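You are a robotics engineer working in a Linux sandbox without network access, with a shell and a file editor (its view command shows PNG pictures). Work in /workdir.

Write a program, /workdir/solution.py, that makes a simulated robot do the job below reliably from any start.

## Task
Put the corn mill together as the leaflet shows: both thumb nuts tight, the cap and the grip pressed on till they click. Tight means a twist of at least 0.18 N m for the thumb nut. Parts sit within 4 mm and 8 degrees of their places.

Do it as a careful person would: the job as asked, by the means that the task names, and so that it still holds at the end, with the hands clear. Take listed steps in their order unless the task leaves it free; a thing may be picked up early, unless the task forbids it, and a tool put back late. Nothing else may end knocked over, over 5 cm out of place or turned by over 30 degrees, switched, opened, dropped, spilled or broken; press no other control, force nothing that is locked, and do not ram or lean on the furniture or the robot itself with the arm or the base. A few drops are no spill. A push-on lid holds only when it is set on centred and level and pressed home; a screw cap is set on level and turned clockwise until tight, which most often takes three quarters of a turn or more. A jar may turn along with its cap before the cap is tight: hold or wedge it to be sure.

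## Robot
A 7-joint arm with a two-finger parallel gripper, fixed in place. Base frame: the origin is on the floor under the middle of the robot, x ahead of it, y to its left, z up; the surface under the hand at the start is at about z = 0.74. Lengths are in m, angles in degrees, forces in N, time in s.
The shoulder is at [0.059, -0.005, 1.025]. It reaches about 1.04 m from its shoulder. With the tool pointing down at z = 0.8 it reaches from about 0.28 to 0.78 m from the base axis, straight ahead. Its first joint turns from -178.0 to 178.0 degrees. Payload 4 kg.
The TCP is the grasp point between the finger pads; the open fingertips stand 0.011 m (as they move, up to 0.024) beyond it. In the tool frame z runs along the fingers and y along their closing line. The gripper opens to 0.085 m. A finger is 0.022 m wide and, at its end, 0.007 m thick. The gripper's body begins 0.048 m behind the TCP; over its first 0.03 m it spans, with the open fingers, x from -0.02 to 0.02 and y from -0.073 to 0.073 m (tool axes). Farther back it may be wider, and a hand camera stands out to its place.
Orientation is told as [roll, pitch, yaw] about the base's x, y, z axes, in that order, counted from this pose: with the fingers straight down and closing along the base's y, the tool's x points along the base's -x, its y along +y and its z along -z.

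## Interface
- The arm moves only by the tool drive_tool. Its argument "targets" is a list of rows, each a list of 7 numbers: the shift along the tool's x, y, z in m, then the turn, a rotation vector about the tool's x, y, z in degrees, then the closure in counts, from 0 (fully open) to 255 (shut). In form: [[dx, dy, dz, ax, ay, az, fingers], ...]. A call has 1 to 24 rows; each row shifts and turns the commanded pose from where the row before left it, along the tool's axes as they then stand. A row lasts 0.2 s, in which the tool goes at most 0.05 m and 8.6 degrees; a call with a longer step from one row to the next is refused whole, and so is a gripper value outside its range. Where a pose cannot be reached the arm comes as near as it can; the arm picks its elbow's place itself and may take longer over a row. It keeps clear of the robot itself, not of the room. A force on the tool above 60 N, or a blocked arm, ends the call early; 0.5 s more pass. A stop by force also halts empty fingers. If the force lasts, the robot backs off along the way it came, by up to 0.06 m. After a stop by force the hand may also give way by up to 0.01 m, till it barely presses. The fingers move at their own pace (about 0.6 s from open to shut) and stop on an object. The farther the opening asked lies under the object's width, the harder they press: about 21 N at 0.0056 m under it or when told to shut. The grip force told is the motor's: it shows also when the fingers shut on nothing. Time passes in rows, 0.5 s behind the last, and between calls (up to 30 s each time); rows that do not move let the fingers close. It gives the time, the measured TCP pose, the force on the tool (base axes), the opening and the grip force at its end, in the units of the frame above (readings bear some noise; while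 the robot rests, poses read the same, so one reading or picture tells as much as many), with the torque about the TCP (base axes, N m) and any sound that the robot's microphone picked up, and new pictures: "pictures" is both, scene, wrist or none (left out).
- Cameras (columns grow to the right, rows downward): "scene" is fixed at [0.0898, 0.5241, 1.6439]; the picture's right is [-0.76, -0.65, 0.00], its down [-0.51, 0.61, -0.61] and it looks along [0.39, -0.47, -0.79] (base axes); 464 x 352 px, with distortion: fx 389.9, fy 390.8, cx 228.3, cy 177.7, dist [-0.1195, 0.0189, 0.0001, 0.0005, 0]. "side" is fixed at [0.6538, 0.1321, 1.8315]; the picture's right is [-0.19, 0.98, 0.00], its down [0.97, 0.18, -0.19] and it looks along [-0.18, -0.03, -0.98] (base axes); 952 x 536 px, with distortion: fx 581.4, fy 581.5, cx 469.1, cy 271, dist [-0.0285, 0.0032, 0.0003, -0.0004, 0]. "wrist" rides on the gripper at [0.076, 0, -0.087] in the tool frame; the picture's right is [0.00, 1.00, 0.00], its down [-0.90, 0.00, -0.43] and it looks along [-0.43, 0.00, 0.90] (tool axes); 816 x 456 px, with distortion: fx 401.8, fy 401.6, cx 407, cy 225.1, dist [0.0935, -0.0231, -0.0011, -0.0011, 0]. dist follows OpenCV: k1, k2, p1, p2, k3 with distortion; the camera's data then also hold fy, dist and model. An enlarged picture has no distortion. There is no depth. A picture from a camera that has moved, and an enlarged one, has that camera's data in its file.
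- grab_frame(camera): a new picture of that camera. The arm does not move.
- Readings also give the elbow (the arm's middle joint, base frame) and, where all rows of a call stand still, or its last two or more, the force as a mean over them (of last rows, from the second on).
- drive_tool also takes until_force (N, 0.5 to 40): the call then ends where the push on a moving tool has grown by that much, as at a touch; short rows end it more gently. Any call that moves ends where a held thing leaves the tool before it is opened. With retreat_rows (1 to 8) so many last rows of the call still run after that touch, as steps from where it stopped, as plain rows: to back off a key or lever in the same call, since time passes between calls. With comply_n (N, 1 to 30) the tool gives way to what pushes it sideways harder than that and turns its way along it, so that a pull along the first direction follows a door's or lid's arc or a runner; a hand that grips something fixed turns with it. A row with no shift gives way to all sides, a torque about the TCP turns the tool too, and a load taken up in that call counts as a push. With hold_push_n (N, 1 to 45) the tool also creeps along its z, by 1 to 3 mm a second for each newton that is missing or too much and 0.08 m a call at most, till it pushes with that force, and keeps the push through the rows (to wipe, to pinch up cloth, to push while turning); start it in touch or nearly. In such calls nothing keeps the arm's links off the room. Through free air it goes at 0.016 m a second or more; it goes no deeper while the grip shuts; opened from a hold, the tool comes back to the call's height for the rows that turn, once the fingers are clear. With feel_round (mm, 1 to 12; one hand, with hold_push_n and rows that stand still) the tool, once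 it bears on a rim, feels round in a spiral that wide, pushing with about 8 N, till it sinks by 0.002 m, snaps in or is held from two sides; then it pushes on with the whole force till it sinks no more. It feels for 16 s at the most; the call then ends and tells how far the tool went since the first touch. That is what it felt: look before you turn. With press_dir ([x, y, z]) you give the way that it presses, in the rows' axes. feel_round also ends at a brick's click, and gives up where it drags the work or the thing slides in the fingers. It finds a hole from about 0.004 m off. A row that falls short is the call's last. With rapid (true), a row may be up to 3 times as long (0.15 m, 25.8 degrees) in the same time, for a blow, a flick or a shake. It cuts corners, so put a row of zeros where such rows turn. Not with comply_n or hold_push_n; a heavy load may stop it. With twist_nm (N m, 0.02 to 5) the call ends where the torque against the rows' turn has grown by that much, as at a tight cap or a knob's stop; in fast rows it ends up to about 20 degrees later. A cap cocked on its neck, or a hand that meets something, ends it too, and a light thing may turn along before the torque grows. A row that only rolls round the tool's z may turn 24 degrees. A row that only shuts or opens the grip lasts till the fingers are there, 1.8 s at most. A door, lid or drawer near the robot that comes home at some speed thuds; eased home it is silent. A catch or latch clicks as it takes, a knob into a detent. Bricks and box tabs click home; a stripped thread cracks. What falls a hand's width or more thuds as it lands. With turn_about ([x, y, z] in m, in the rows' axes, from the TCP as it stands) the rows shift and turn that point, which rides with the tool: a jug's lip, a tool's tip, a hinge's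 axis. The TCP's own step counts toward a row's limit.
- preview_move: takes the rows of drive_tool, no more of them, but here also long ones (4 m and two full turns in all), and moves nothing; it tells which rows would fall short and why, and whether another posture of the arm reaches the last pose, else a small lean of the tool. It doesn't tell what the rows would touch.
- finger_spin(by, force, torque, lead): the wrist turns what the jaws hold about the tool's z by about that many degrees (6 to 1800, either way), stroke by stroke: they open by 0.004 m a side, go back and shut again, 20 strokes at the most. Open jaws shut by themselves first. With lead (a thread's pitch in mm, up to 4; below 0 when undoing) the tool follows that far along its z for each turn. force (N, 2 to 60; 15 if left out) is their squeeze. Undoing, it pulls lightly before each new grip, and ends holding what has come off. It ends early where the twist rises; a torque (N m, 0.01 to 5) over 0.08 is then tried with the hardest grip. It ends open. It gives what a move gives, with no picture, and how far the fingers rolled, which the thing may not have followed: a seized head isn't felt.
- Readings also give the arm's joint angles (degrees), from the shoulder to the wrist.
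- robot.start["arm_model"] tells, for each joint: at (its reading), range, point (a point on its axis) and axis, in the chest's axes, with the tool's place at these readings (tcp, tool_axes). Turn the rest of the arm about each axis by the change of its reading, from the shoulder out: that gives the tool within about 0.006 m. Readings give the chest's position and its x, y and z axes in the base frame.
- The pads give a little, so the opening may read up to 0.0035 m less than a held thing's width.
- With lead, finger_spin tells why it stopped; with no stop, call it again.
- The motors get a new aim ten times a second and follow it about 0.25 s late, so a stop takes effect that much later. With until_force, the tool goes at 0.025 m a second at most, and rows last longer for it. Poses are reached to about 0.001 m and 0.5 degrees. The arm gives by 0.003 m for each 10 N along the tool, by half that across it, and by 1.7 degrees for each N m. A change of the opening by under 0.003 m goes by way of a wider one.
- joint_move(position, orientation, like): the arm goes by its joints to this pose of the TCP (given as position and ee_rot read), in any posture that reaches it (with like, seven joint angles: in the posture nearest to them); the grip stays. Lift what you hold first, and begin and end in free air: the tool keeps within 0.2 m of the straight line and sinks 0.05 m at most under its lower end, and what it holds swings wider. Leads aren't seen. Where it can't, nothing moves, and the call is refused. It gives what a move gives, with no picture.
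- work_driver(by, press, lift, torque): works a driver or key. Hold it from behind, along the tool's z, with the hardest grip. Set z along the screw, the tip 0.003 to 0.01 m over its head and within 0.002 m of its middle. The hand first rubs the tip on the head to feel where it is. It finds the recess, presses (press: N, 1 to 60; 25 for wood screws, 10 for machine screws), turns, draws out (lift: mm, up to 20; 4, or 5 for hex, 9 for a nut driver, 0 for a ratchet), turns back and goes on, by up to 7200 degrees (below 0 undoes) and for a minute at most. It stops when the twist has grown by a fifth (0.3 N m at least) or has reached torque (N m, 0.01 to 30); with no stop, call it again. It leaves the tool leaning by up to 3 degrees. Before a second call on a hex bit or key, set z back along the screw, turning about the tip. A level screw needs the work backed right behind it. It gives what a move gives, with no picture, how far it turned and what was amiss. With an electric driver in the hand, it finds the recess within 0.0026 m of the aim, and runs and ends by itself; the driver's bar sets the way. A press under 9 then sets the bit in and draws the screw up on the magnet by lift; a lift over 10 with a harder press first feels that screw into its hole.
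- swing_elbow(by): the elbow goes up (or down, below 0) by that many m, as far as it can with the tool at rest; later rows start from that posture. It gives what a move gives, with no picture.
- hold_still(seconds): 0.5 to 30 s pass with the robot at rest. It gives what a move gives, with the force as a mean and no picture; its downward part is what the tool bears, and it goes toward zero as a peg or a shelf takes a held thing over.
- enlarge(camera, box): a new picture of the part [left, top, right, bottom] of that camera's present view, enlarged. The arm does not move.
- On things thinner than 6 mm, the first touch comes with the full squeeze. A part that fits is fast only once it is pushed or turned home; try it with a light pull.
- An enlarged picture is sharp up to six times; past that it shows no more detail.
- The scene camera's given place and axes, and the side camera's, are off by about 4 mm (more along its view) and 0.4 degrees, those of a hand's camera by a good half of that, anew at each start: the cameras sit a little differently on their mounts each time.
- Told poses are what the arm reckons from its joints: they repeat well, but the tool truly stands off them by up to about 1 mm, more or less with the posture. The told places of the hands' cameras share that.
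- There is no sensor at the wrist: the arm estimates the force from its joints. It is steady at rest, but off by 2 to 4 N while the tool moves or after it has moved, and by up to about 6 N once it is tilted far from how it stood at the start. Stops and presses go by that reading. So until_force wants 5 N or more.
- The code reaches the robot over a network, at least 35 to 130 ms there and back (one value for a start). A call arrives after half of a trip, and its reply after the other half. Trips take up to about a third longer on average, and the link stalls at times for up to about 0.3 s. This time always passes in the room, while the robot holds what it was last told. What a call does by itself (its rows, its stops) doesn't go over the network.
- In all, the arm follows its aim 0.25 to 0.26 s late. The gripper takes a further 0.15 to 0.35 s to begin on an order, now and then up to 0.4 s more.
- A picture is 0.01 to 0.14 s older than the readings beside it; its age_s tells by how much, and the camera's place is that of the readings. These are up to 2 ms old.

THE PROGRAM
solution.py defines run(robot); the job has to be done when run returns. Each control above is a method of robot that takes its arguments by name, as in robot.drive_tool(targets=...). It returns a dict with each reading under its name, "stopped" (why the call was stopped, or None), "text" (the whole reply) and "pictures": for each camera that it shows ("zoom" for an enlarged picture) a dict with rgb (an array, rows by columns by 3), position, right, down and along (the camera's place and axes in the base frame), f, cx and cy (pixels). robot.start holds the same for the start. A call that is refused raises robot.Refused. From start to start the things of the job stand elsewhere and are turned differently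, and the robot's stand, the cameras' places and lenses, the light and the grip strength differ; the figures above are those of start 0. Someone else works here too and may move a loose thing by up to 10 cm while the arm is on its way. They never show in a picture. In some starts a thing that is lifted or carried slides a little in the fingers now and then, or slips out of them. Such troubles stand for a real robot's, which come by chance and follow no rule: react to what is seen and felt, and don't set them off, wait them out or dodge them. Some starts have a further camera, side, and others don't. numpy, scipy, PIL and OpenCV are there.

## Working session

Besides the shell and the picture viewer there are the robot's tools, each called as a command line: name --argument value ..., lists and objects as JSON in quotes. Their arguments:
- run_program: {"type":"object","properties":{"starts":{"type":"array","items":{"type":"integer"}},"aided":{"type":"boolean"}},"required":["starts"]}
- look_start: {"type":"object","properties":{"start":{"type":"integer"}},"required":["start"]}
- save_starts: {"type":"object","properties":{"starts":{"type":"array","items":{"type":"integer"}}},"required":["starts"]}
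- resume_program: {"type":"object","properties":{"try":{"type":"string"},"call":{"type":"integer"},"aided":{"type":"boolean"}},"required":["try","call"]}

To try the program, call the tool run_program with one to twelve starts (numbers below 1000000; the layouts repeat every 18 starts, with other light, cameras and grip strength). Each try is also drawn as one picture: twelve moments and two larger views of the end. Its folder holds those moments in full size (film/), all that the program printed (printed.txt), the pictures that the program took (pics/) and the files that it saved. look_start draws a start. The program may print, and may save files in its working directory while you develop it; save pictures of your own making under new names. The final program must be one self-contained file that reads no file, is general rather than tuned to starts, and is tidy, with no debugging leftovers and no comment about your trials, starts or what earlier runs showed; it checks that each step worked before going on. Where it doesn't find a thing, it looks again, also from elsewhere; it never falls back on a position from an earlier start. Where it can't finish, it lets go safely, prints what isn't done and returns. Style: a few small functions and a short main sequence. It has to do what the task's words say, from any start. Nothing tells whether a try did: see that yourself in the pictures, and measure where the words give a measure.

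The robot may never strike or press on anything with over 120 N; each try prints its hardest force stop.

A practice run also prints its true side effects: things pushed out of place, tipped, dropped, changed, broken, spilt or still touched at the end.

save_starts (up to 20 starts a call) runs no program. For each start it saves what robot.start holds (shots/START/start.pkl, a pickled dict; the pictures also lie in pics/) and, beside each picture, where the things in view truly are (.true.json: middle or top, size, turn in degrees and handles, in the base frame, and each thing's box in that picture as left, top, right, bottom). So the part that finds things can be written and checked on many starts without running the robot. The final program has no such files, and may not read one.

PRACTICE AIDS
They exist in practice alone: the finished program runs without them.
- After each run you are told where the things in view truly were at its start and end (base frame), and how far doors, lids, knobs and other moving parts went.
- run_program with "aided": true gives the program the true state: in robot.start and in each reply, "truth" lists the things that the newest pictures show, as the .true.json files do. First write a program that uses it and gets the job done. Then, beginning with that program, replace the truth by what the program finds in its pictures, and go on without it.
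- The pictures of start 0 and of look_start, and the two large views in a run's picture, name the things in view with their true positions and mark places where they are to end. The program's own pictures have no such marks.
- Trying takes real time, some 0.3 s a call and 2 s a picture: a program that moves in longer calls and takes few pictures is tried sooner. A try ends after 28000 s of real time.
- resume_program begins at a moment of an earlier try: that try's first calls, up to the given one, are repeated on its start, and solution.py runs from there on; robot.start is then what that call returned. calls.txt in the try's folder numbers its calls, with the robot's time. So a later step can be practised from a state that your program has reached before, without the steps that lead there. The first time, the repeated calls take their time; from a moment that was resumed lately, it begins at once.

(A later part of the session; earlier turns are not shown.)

run_program --starts '[54,56,57,60,62,63,67,69,70]'

```text
start 54: the program ran to its end; ended at 1082 s after 480 calls; force stops 0; side effects: none; picture: runs/015_start54/film.png
truly, at the start (base frame, m): mill body middle [0.636, 0.107, 0.825], turned -87.0 degrees; meal drawer middle [0.467, 0.183, 0.76], turned 64.0 degrees; burr ring middle [0.44, 0.31, 0.753], turned -177.0 degrees; burr spindle middle [0.571, 0.467, 0.815], turned 133.0 degrees; copper hopper middle [0.623, 0.334, 0.778], turned -174.0 degrees; bridge bar middle [0.705, -0.16, 0.757], turned -90.0 degrees; mill crank middle [0.595, -0.202, 0.767], turned 149.0 degrees; thumb nut middle [0.54, -0.025, 0.75], turned 114.0 degrees; thumb nut middle [0.471, -0.203, 0.747], turned -70.0 degrees; spindle cap middle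 [0.722, -0.051, 0.761], turned 91.0 degrees; crank grip middle [0.386, -0.117, 0.754], turned -72.0 degrees; crank board middle [0.615, -0.16, 0.746], turned -90.0 degrees; checked napkin middle [0.69, -0.402, 0.758], its own corners [[0.743, -0.369, 0.741], [0.776, -0.425, 0.763], [0.693, -0.465, 0.741], [0.596, -0.306, 0.741]], 24% lying open
truly, at the end (base frame, m): mill body middle [0.636, 0.107, 0.825], turned -87.0 degrees; meal drawer middle [0.611, 0.107, 0.774], turned -87.0 degrees; burr ring middle [0.636, 0.107, 0.835], turned 6.0 degrees; burr spindle middle [0.636, 0.109, 0.885], turned 2.0 degrees; copper hopper middle [0.635, 0.107, 0.858], turned -132.0 degrees; bridge bar middle [0.635, 0.108, 0.897], turned -87.0 degrees; mill crank middle [0.637, 0.061, 0.934], turned -88.0 degrees; thumb nut middle [0.639, 0.039, 0.909], turned 70.0 degrees; thumb nut middle [0.632, 0.175, 0.909], turned 178.0 degrees; spindle cap middle [0.636, 0.109, 0.948], turned 154.0 degrees; crank grip middle [0.639, 0.012, 0.947], turned -161.0 degrees; mill leaflet middle [0.878, 0.053, 0.873], turned -89.0 degrees; hopper board middle [0.615, 0.35, 0.746], turned -90.0 degrees; crank board middle [0.615, -0.16, 0.746], turned -90.0 degrees
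The mill is put together.

start 56: the program ran to its end; ended at 1139 s after 521 calls; force stops 0; side effects: none; picture: runs/015_start56/film.png
truly, at the start (base frame, m): mill body middle [0.67, 0.01, 0.825], turned 81.0 degrees; meal drawer middle [0.581, 0.375, 0.772], turned 24.0 degrees; burr ring middle [0.448, 0.066, 0.753], turned -70.0 degrees; burr spindle middle [0.677, 0.226, 0.815], turned 116.0 degrees; copper hopper middle [0.708, 0.431, 0.774], turned 50.0 degrees; bridge bar middle [0.629, -0.136, 0.754], turned -170.0 degrees; mill crank middle [0.495, -0.092, 0.755], turned -61.0 degrees; thumb nut middle [0.46, -0.235, 0.747], turned 107.0 degrees; thumb nut middle [0.518, -0.212, 0.759], turned -122.0 degrees; spindle cap middle [0.637, -0.326, 0.761], turned 138.0 degrees; crank grip middle [0.651, -0.379, 0.773], turned -54.0 degrees; hopper board middle [0.631, 0.275, 0.746], turned -82.0 degrees
truly, at the end (base frame, m): mill body middle [0.573, 0.001, 0.825], turned 71.0 degrees; meal drawer middle [0.597, -0.007, 0.774], turned 71.0 degrees; burr ring middle [0.574, 0.002, 0.835], turned -81.0 degrees; burr spindle middle [0.573, 0.001, 0.885], turned 71.0 degrees; copper hopper middle [0.575, 0.002, 0.858], turned -159.0 degrees; bridge bar middle [0.573, 0.001, 0.897], turned -109.0 degrees; mill crank middle [0.588, 0.047, 0.934], turned 72.0 degrees; thumb nut middle [0.551, -0.063, 0.909], turned 132.0 degrees; thumb nut middle [0.595, 0.066, 0.909], turned 53.0 degrees; spindle cap middle [0.573, 0.001, 0.948], turned 1.0 degrees; crank grip middle [0.603, 0.093, 0.947], turned 106.0 degrees; mill leaflet middle [0.885, -0.01, 0.873], turned -90.0 degrees
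[170] TROUBLE the fingers did not shut on the ring as they should
[175] TWISTED [-40.0, 40.7, -94.1, 89.4, 40.8, 93.6, 28.6]
[212] TROUBLE the mill does not show clearly
[216] TWISTED [25.9, 40.3, 60.9, 54.9, -36.2, 96.9, 20.6]
The mill is put together.

start 57: the program ran to its end; ended at 1444 s after 771 calls; force stops 0; side effects: none; picture: runs/015_start57/film.png
truly, at the start (base frame, m): mill body middle [0.551, -0.426, 0.825], turned -133.0 degrees; meal drawer middle [0.646, -0.331, 0.772], turned 43.0 degrees; burr ring middle [0.599, -0.19, 0.765], turned -93.0 degrees; burr spindle middle [0.708, -0.154, 0.815], turned -14.0 degrees; copper hopper middle [0.801, -0.254, 0.778], turned 111.0 degrees; bridge bar middle [0.221, -0.613, 0.757], turned 52.0 degrees; mill crank middle [0.456, -0.552, 0.767], turned 145.0 degrees; thumb nut middle [0.451, -0.279, 0.747], turned 60.0 degrees; thumb nut middle [0.286, -0.686, 0.759], turned 9.0 degrees; spindle cap middle [0.27, -0.409, 0.751], turned -130.0 degrees; crank grip middle [0.366, -0.414, 0.761], turned -146.0 degrees; hopper board middle [0.691, -0.218, 0.746], turned -129.0 degrees
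truly, at the end (base frame, m): mill body middle [0.551, -0.426, 0.825], turned -133.0 degrees; meal drawer middle [0.532, -0.41, 0.774], turned -133.0 degrees; burr ring middle [0.551, -0.426, 0.835], turned -65.0 degrees; burr spindle middle [0.551, -0.426, 0.885], turned 137.0 degrees; copper hopper middle [0.551, -0.425, 0.858], turned -43.0 degrees; bridge bar middle [0.552, -0.425, 0.897], turned -133.0 degrees; mill crank middle [0.519, -0.461, 0.934], turned -133.0 degrees; thumb nut middle [0.597, -0.376, 0.909], turned 60.0 degrees; thumb nut middle [0.505, -0.476, 0.909], turned 158.0 degrees; spindle cap middle [0.551, -0.426, 0.948], turned -24.0 degrees; crank grip middle [0.486, -0.496, 0.947], turned -92.0 degrees; mill leaflet middle [0.709, -0.602, 0.873], turned -132.0 degrees; hopper board middle [0.691, -0.218, 0.746], turned -129.0 degrees
[175] TROUBLE the arm was stopped: stopped in row 7: the held thing left the tool; the commanded
[392] TROUBLE the arm was stopped: stopped in row 10: the held thing left the tool; the commande
[1308] TROUBLE no grasp takes the grip to its place
[1313] TWISTED [99.8, -27.5, 136.9, 75.4, 19.0, 84.1, -141.8]
[1350] TROUBLE the grip has slid in the fingers
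The mill is put together.

start 60: the program ran to its end; ended at 2233 s after 1540 calls; force stops 0; side effects: none; picture: runs/015_start60/film.png
truly, at the start (base frame, m): mill body middle [0.643, 0.055, 0.825], turned 17.0 degrees; meal drawer middle [0.643, 0.236, 0.772], turned -87.0 degrees; burr ring middle [0.554, 0.352, 0.765], turned -81.0 degrees; burr spindle middle [0.458, 0.204, 0.803], turned 61.0 degrees; copper hopper middle [0.74, 0.428, 0.773], turned -5.0 degrees; bridge bar middle [0.662, -0.289, 0.757], turned 155.0 degrees; mill crank middle [0.467, -0.294, 0.762], turned -64.0 degrees; thumb nut middle [0.75, -0.093, 0.752], turned -93.0 degrees; thumb nut middle [0.468, -0.099, 0.747], turned -109.0 degrees; spindle cap middle [0.569, -0.207, 0.761], turned 151.0 degrees; crank grip middle [0.603, -0.152, 0.773], turned -135.0 degrees; hopper board middle [0.604, 0.314, 0.746], turned -87.0 degrees
truly, at the end (base frame, m): mill body middle [0.626, 0.054, 0.825], turned 18.0 degrees; meal drawer middle [0.635, 0.031, 0.774], turned 18.0 degrees; burr ring middle [0.627, 0.055, 0.835], turned 50.0 degrees; burr spindle middle [0.627, 0.055, 0.885], turned 17.0 degrees; copper hopper middle [0.627, 0.056, 0.858], turned -36.0 degrees; bridge bar middle [0.627, 0.055, 0.897], turned -162.0 degrees; mill crank middle [0.673, 0.069, 0.934], turned 17.0 degrees; thumb nut middle [0.691, 0.076, 0.909], turned -132.0 degrees; thumb nut middle [0.562, 0.033, 0.909], turned -105.0 degrees; spindle cap middle [0.627, 0.055, 0.948], turned 48.0 degrees; crank grip middle [0.521, -0.132, 0.773], turned -141.0 degrees; crank board middle [0.615, -0.21, 0.746], turned -90.0 degrees
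[178] TROUBLE the mill does not show clearly
[309] TROUBLE the drawer is not pushed home
[359] TROUBLE the drawer is not pushed home
[504] TROUBLE the hopper has slid in the fingers
[527] TWISTED [83.8, 47.2, 71.7, 68.0, -10.1, 86.4, -82.6]
[1355] TROUBLE no grasp takes the grip to its place
[1503] TROUBLE no grasp takes the grip to its place
[1642] TROUBLE no grasp takes the grip to its place
[1785] TROUBLE no grasp takes the grip to its place
[1929] TROUBLE no grasp takes the grip to its place
[2077] TROUBLE no grasp takes the grip to its place
[2225] TROUBLE no grasp takes the grip to its place
Not done: grip

start 62: the program ran to its end; ended at 1170 s after 510 calls; force stops 0; side effects: none; picture: runs/015_start62/film.png
truly, at the start (base frame, m): mill body middle [0.418, -0.371, 0.825], turned -120.0 degrees; meal drawer middle [0.665, -0.34, 0.772], turned 146.0 degrees; burr ring middle [0.526, -0.55, 0.753], turned -137.0 degrees; burr spindle middle [0.571, -0.09, 0.75], turned -93.0 degrees; copper hopper middle [0.725, -0.193, 0.778], turned 67.0 degrees; bridge bar middle [0.359, -0.766, 0.756], turned 146.0 degrees; mill crank middle [0.38, -0.6, 0.767], turned -114.0 degrees; thumb nut middle [0.445, -0.738, 0.747], turned -5.0 degrees; thumb nut middle [0.274, -0.582, 0.759], turned -14.0 degrees; spindle cap middle [0.494, -0.598, 0.749], turned 79.0 degrees; crank grip middle [0.199, -0.52, 0.761], turned 161.0 degrees; hopper board middle [0.688, -0.274, 0.746], turned -133.0 degrees
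truly, at the end (base frame, m): mill body middle [0.418, -0.371, 0.825], turned -120.0 degrees; meal drawer middle [0.397, -0.358, 0.774], turned -120.0 degrees; burr ring middle [0.418, -0.372, 0.835], turned -174.0 degrees; burr spindle middle [0.419, -0.371, 0.885], turned -119.0 degrees; copper hopper middle [0.419, -0.371, 0.858], turned 81.0 degrees; bridge bar middle [0.419, -0.371, 0.897], turned 60.0 degrees; mill crank middle [0.395, -0.413, 0.934], turned -120.0 degrees; thumb nut middle [0.452, -0.312, 0.909], turned -109.0 degrees; thumb nut middle [0.384, -0.43, 0.909], turned -75.0 degrees; spindle cap middle [0.419, -0.371, 0.948], turned 96.0 degrees; crank grip middle [0.37, -0.454, 0.947], turned -158.0 degrees; mill leaflet middle [0.678, -0.624, 0.873], turned -135.0 degrees; crank board middle [0.322, -0.619, 0.746], turned -135.0 degrees
The mill is put together.

start 63: the program ran to its end; ended at 1179 s after 601 calls; force stops 0; side effects: none; picture: runs/015_start63/film.png
truly, at the start (base frame, m): mill body middle [0.61, -0.019, 0.825], turned -90.0 degrees; meal drawer middle [0.687, 0.22, 0.772], turned -138.0 degrees; burr ring middle [0.445, 0.07, 0.753], turned 104.0 degrees; burr spindle middle [0.407, 0.15, 0.75], turned -73.0 degrees; copper hopper middle [0.653, 0.425, 0.778], turned 122.0 degrees; bridge bar middle [0.677, -0.242, 0.757], turned 102.0 degrees; mill crank middle [0.601, -0.197, 0.767], turned -113.0 degrees; thumb nut middle [0.466, -0.179, 0.747], turned 50.0 degrees; thumb nut middle [0.601, -0.373, 0.759], turned -9.0 degrees; spindle cap middle [0.744, -0.108, 0.749], turned -67.0 degrees; crank grip middle [0.464, -0.279, 0.761], turned -52.0 degrees; hopper board middle [0.595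, 0.288, 0.746], turned -73.0 degrees
truly, at the end (base frame, m): mill body middle [0.61, -0.019, 0.825], turned -90.0 degrees; meal drawer middle [0.585, -0.018, 0.774], turned -90.0 degrees; burr ring middle [0.611, -0.018, 0.835], turned 156.0 degrees; burr spindle middle [0.61, -0.019, 0.885], turned 0.0 degrees; copper hopper middle [0.61, -0.019, 0.858], turned -147.0 degrees; bridge bar middle [0.61, -0.019, 0.897], turned -90.0 degrees; mill crank middle [0.61, -0.067, 0.934], turned -90.0 degrees; thumb nut middle [0.611, 0.049, 0.909], turned 107.0 degrees; thumb nut middle [0.61, -0.087, 0.909], turned 65.0 degrees; spindle cap middle [0.61, -0.019, 0.948], turned -39.0 degrees; crank grip middle [0.61, -0.115, 0.947], turned 45.0 degrees; crank board middle [0.615, -0.26, 0.746], turned -90.0 degrees
[476] TROUBLE the bar does not go down into its place
The mill is put together.

start 67: the program ran to its end; ended at 1550 s after 808 calls; force stops 0; side effects: none; picture: runs/015_start67/film.png
truly, at the start (base frame, m): mill body middle [0.649, 0.111, 0.825], turned 100.0 degrees; meal drawer middle [0.613, 0.276, 0.772], turned -93.0 degrees; burr ring middle [0.412, 0.233, 0.753], turned -143.0 degrees; burr spindle middle [0.465, 0.372, 0.815], turned -171.0 degrees; copper hopper middle [0.635, 0.491, 0.776], turned -143.0 degrees; bridge bar middle [0.705, -0.16, 0.757], turned -90.0 degrees; mill crank middle [0.451, 0.06, 0.755], turned 106.0 degrees; thumb nut middle [0.6, -0.025, 0.75], turned -124.0 degrees; thumb nut middle [0.438, -0.113, 0.747], turned 117.0 degrees; spindle cap middle [0.76, -0.213, 0.749], turned 172.0 degrees; crank grip middle [0.641, -0.214, 0.773], turned -17.0 degrees; crank board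 middle [0.615, -0.16, 0.746], turned -90.0 degrees; checked napkin middle [0.69, -0.402, 0.758], its own corners [[0.743, -0.369, 0.741], [0.776, -0.425, 0.763], [0.693, -0.465, 0.741], [0.596, -0.306, 0.741]], 24% lying open
truly, at the end (base frame, m): mill body middle [0.563, 0.104, 0.825], turned 106.0 degrees; meal drawer middle [0.587, 0.111, 0.774], turned 106.0 degrees; burr ring middle [0.563, 0.104, 0.835], turned 121.0 degrees; burr spindle middle [0.563, 0.102, 0.885], turned -164.0 degrees; copper hopper middle [0.562, 0.105, 0.858], turned -142.0 degrees; bridge bar middle [0.562, 0.103, 0.897], turned 106.0 degrees; mill crank middle [0.549, 0.148, 0.934], turned 107.0 degrees; thumb nut middle [0.544, 0.169, 0.909], turned -135.0 degrees; thumb nut middle [0.581, 0.038, 0.909], turned 88.0 degrees; spindle cap middle [0.563, 0.102, 0.948], turned -98.0 degrees; crank grip middle [0.534, 0.194, 0.947], turned -84.0 degrees; crank board middle [0.615, -0.16, 0.746], turned -90.0 degrees; mill leaflet middle [0.868, 0.067, 0.873], turned -87.0 degrees
[171] TROUBLE the mill does not show clearly
[237] TROUBLE the mill does not show clearly
[299] TROUBLE the mill does not show clearly
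[617] TROUBLE the bar does not go down into its place
[670] TROUBLE the bar is not where it was
[673] TWISTED [-175.4, -65.7, -83.8, 51.4, -78.3, 113.9, 78.9]
The mill is put together.

start 69: the program ran to its end; ended at 1469 s after 1303 calls; force stops 0; side effects: none; picture: runs/015_start69/film.png
truly, at the start (base frame, m): mill body middle [0.577, -0.435, 0.825], turned -113.0 degrees; meal drawer middle [0.654, -0.09, 0.772], turned -141.0 degrees; burr ring middle [0.567, -0.145, 0.76], turned -1.0 degrees; burr spindle middle [0.433, -0.297, 0.803], turned 43.0 degrees; copper hopper middle [0.846, -0.17, 0.778], turned 110.0 degrees; bridge bar middle [0.405, -0.739, 0.754], turned 180.0 degrees; mill crank middle [0.299, -0.502, 0.767], turned 124.0 degrees; thumb nut middle [0.287, -0.414, 0.747], turned 61.0 degrees; thumb nut middle [0.372, -0.474, 0.759], turned 77.0 degrees; spindle cap middle [0.155, -0.539, 0.751], turned 46.0 degrees; crank grip middle [0.213, -0.511, 0.761], turned 35.0 degrees
truly, at the end (base frame, m): mill body middle [0.554, -0.41, 0.825], turned -110.0 degrees; meal drawer middle [0.654, -0.09, 0.772], turned -141.0 degrees; burr ring middle [0.567, -0.145, 0.76], turned -1.0 degrees; burr spindle middle [0.516, -0.208, 0.803], turned 25.0 degrees; copper hopper middle [0.846, -0.17, 0.778], turned 110.0 degrees; bridge bar middle [0.405, -0.739, 0.754], turned 180.0 degrees; mill crank middle [0.299, -0.502, 0.767], turned 124.0 degrees; thumb nut middle [0.287, -0.414, 0.747], turned 61.0 degrees; thumb nut middle [0.372, -0.474, 0.759], turned 77.0 degrees; spindle cap middle [0.155, -0.539, 0.751], turned 46.0 degrees; crank grip middle [0.213, -0.511, 0.761], turned 35.0 degrees
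[280] TROUBLE the spindle found no level place
[283] TROUBLE in recovery: the arm was stopped: stopped in row 1: the held thing left the tool; 
[315] TROUBLE the mill does not show clearly
[320] TWISTED [-33.4, 38.8, 66.6, 73.0, -54.7, 104.1, -113.1]
[665] TROUBLE the drawer's way stays blocked
[982] TROUBLE the drawer's way stays blocked
[1298] TROUBLE the drawer's way stays blocked
[1400] TROUBLE the spindle found no level place
[1408] TROUBLE in recovery: the spindle found no level place
[1417] TROUBLE in recovery: the spindle found no level place
[1454] TROUBLE the mill does not show clearly
[1458] TWISTED [-34.2, 39.2, 65.2, 71.2, -54.2, 103.7, -114.2]
Not done: drawer, ring, spindle, hopper, bar, nut, nut, crank, cap, grip

start 70: the program ran to its end; ended at 1092 s after 496 calls; force stops 0; side effects: none; picture: runs/015_start70/film.png
truly, at the start (base frame, m): mill body middle [0.625, -0.025, 0.825], turned -92.0 degrees; meal drawer middle [0.431, 0.194, 0.76], turned -3.0 degrees; burr ring middle [0.509, 0.263, 0.765], turned 100.0 degrees; burr spindle middle [0.605, 0.381, 0.815], turned 137.0 degrees; copper hopper middle [0.637, 0.296, 0.778], turned -171.0 degrees; bridge bar middle [0.391, -0.213, 0.745], turned 36.0 degrees; mill crank middle [0.745, -0.012, 0.755], turned 83.0 degrees; thumb nut middle [0.704, -0.277, 0.759], turned -51.0 degrees; thumb nut middle [0.508, 0.019, 0.747], turned 65.0 degrees; spindle cap middle [0.584, -0.361, 0.761], turned 161.0 degrees; crank grip middle [0.762, -0.296, 0.761], turned -56.0 degrees; crank board middle [0.62, -0.263, 0.746], turned -91.0 degrees
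truly, at the end (base frame, m): mill body middle [0.625, -0.025, 0.825], turned -92.0 degrees; meal drawer middle [0.6, -0.024, 0.774], turned -92.0 degrees; burr ring middle [0.625, -0.025, 0.835], turned 119.0 degrees; burr spindle middle [0.626, -0.025, 0.885], turned -93.0 degrees; copper hopper middle [0.625, -0.025, 0.858], turned -36.0 degrees; bridge bar middle [0.625, -0.025, 0.897], turned 88.0 degrees; mill crank middle [0.623, -0.073, 0.934], turned -93.0 degrees; thumb nut middle [0.622, -0.093, 0.909], turned -114.0 degrees; thumb nut middle [0.628, 0.043, 0.909], turned -51.0 degrees; spindle cap middle [0.626, -0.025, 0.948], turned -51.0 degrees; crank grip middle [0.621, -0.121, 0.947], turned -141.0 degrees; mill leaflet middle [0.888, -0.008, 0.873], turned -89.0 degrees; crank board middle [0.621, -0.263, 0.746], turned -91.0 degrees
The mill is put together.
```

```bash
cd /workdir && pkill -f "sleep 120"; pkill -f "mem.log"
cp solution.py my/sol_015.py; awk 'NR%5==2{print $3}' /tmp/mem.log | tr '\n' ' '; tail -5 /tmp/mem.log; ls -la --time-style=full-iso runs/015_start60 | grep -E "log.txt|solution"; cut -c1-170 runs/015_start69/log.txt | sed -n '1,12p;12,75p'
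```

```text
16:20:21
Mem:            3984         271        3799          13          76        3713
13.46 1:13 /process_api --firecracker-init
-rw-r--r--  1 agent agent   13324 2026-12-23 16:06:37.950388642 +0000 log.txt
-rw-r--r--  1 agent agent   93028 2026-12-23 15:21:36.456955731 +0000 solution.py
[7] == drawer cpu 1 q [-1.1, -0.1, -35.5, 89.9, -0.5, 57.8, 1.0]
[48] mill 0.73 at [ 0.5775 -0.4346  0.7395] 66.9 [0, np.float64(0.59)]
[54] inspect spindle: spindle 0.49 at [ 0.433 -0.296  0.74 ] tilt 0
[58] inspect nut: nut 0.85 at [ 0.373 -0.474  0.752] tilt 0
[65] inspect crank: crank 0.68 at [ 0.326 -0.541  0.752] tilt 0
[70] inspect grip: grip 0.76 at [ 0.213 -0.511  0.74 ] tilt 0
[74] inspect nut: nut 0.86 at [ 0.287 -0.414  0.74 ] tilt 0
[80] inspect cap: cap 0.86 at [ 0.149 -0.532  0.751] tilt 86
[86] inspect bar: bar 0.93 at [ 0.405 -0.738  0.75 ] tilt 8
[92] inspect ring: ring 0.84 at [ 0.569 -0.146  0.748] tilt 15
[97] inspect drawer: drawer 0.58 at [ 0.654 -0.089  0.752] tilt 0
[103] inspect hopper: hopper 0.93 at [ 0.846 -0.169  0.752] tilt 0
[103] inspect hopper: hopper 0.93 at [ 0.846 -0.169  0.752] tilt 0
[103] room: tow 7 blocking ['spindle', 'spindle']
[111] pick spindle cost 0.2 lean 0 seen 0.51/0.49 [-0.  0. -0.]
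[123]  hold 0.52 0.52 w 11.9 [ 0.1 -0.1  0.6] [0.1 0.1 0. ]
[132]  down [-0.1 -0.7  0.2]
[136]  put 0.49 [-0.2 -0.4 -0. ]
[136] room: tow 7 blocking ['spindle']
[138] pick spindle cost 0.2 lean 0 seen 0.51/0.49 [-0.2  0.2 -0. ]
[149]  hold 0.52 0.52 w 11.9 [-0.4 -0.   0.2] [0.2 0.2 0. ]
[158]  down [ 0.2 -0.2  0. ]
[161]  put 0.50 [-0.3 -0.1 -0. ]
[161] room: tow 7 blocking ['spindle']
[164] pick spindle cost 0.2 lean 0 seen 0.52/0.49 [ 0.2  0.2 -0. ]
[173]  hold 0.56 0.56 w 11.9 [-0.5 -0.1  0.1] [0.1 0.3 0. ]
[182]  down [ 0.6  0.3 -0.2]
[186]  put 0.51 [ 0.1  0.2 -0. ]
[186] room: tow 7 blocking ['spindle']
[188] pick spindle cost 0.2 lean 0 seen 0.53/0.49 [ 0.2 -0.  -0. ]
[202]  hold 0.55 0.55 w 11.9 [-0.7 -0.1  0.1] [-0.   0.1  0. ]
[208]  down [-0.2 -0.2  0.2]
[212]  put 0.50 [-0.4 -0.6 -0. ]
[212] room: tow 7 blocking ['spindle']
[214] pick spindle cost 0.2 lean 0 seen 0.51/0.49 [ 0.1  0.1 -0. ]
[226]  hold 0.52 0.52 w 11.9 [-0.6 -0.1  0.3] [0.1 0.2 0. ]
[234]  down [0.1 0.  0. ]
[238]  put 0.52 [-0.3  0.1 -0. ]
[238] room: tow 7 blocking ['spindle']
[241] pick spindle cost 0.2 lean 0 seen 0.50/0.49 [ 0.3  0.1 -0. ]
[255]  hold 0.34 0.41 w 11.9 [-0.  -0.5 -0.1] [-0.3  2.7 -0. ]
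[263]  down [-0.7 -1.  15.8]
[267]  put 0.50 [-1.1  0.1 -0. ]
[267] room: tow 7 blocking ['spindle']
[269] pick spindle cost 0.2 lean 0 seen 0.51/0.49 [ 0.4 -0.1 -0. ]
[279]  hold 0.42 0.42 w 11.9 [ 0.6 -0.5  0.2] [-0.3  4.1  0. ]
[280]  down [-5.6 -2.8 21.3]
[280] TROUBLE the spindle found no level place
[283] TROUBLE in recovery: the arm was stopped: stopped in row 1: the held thing left the tool; the commanded pose is now the measured one
[287] room: tow 7 blocking []
[304]  towed [-74.6  67.3   0.2] of [-53.6  45.    0. ] [1.5, -0.8, 0.9] tilt 1.3
[315] mill 0.04 at [ 0.5173 -0.3801  0.7395] -114.1 [np.float64(-0.28), 0]
[315] TROUBLE the mill does not show clearly
[320] TWISTED [-33.4, 38.8, 66.6, 73.0, -54.7, 104.1, -113.1]
[339] forgetting mill 0.07
[354] mill 0.75 at [ 0.5731 -0.4297  0.7395] -112.5 [np.float64(0.67), 0]
[362] inspect spindle: spindle 0.55 at [ 0.481 -0.225  0.74 ] tilt 0
[362] room: tow 6 blocking ['spindle']
[370] pick spindle cost 0.2 lean 0 seen 0.50/0.55 [ 0.2 -0.3 -0. ]
[380]  hold 0.51 0.51 w 11.9 [-0.7  0.  -0.1] [0.1 0.1 0. ]
[388]  down [ 0.2  0.6 -0.3]
[392]  put 0.55 [-0.5 -0.2 -0. ]
[392] room: tow 6 blocking ['spindle']
[395] pick spindle cost 0.2 lean 0 seen 0.55/0.55 [0.1 0.3 0. ]
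[406]  hold 0.53 0.53 w 11.9 [-1.1 -0.  -0.4] [-0.1  0.5  0. ]
[415]  down [ 0.3  0.  -0.5]
[419]  put 0.58 [-0.3 -0.4  0. ]
[419] room: tow 6 blocking ['spindle']
[421] pick spindle cost 0.2 lean 0 seen 0.54/0.55 [0.  0.2 0. ]
[433]  hold 0.52 0.52 w 11.9 [-0.5  0.1 -0. ] [ 0.2 -0.   0. ]
[441]  down [0.1 0.1 0.4]
[445]  put 0.53 [-0.1 -0.1  0. ]
[445] room: tow 6 blocking ['spindle']
[448] pick spindle cost 0.2 lean 0 seen 0.54/0.55 [ 0.2  0.2 -0. ]
[460]  hold 0.53 0.53 w 11.9 [-0.6  0.1 -0.2] [0.3 0.1 0. ]
[468]  down [ 0.7 -0.2  0.3]
```

```bash
cd /workdir && wc -l src/*.py && ls runs | tail -20
```

```text
   11 src/00_head.py
  240 src/10_geom.py
  159 src/20_parts.py
  153 src/30_fit.py
  125 src/35_search.py
  159 src/40_arm.py
  176 src/50_bench.py
  250 src/55_look.py
  226 src/60_handle.py
  308 src/70_steps.py
   45 src/80_main.py
 1852 total
011_start31
011_start32
011_start33
011_start34
011_start35
012_start12
013_start2
014_start37
014_start47
014_start48
014_start53
015_start54
015_start56
015_start57
015_start60
015_start62
015_start63
015_start67
015_start69
015_start70
```

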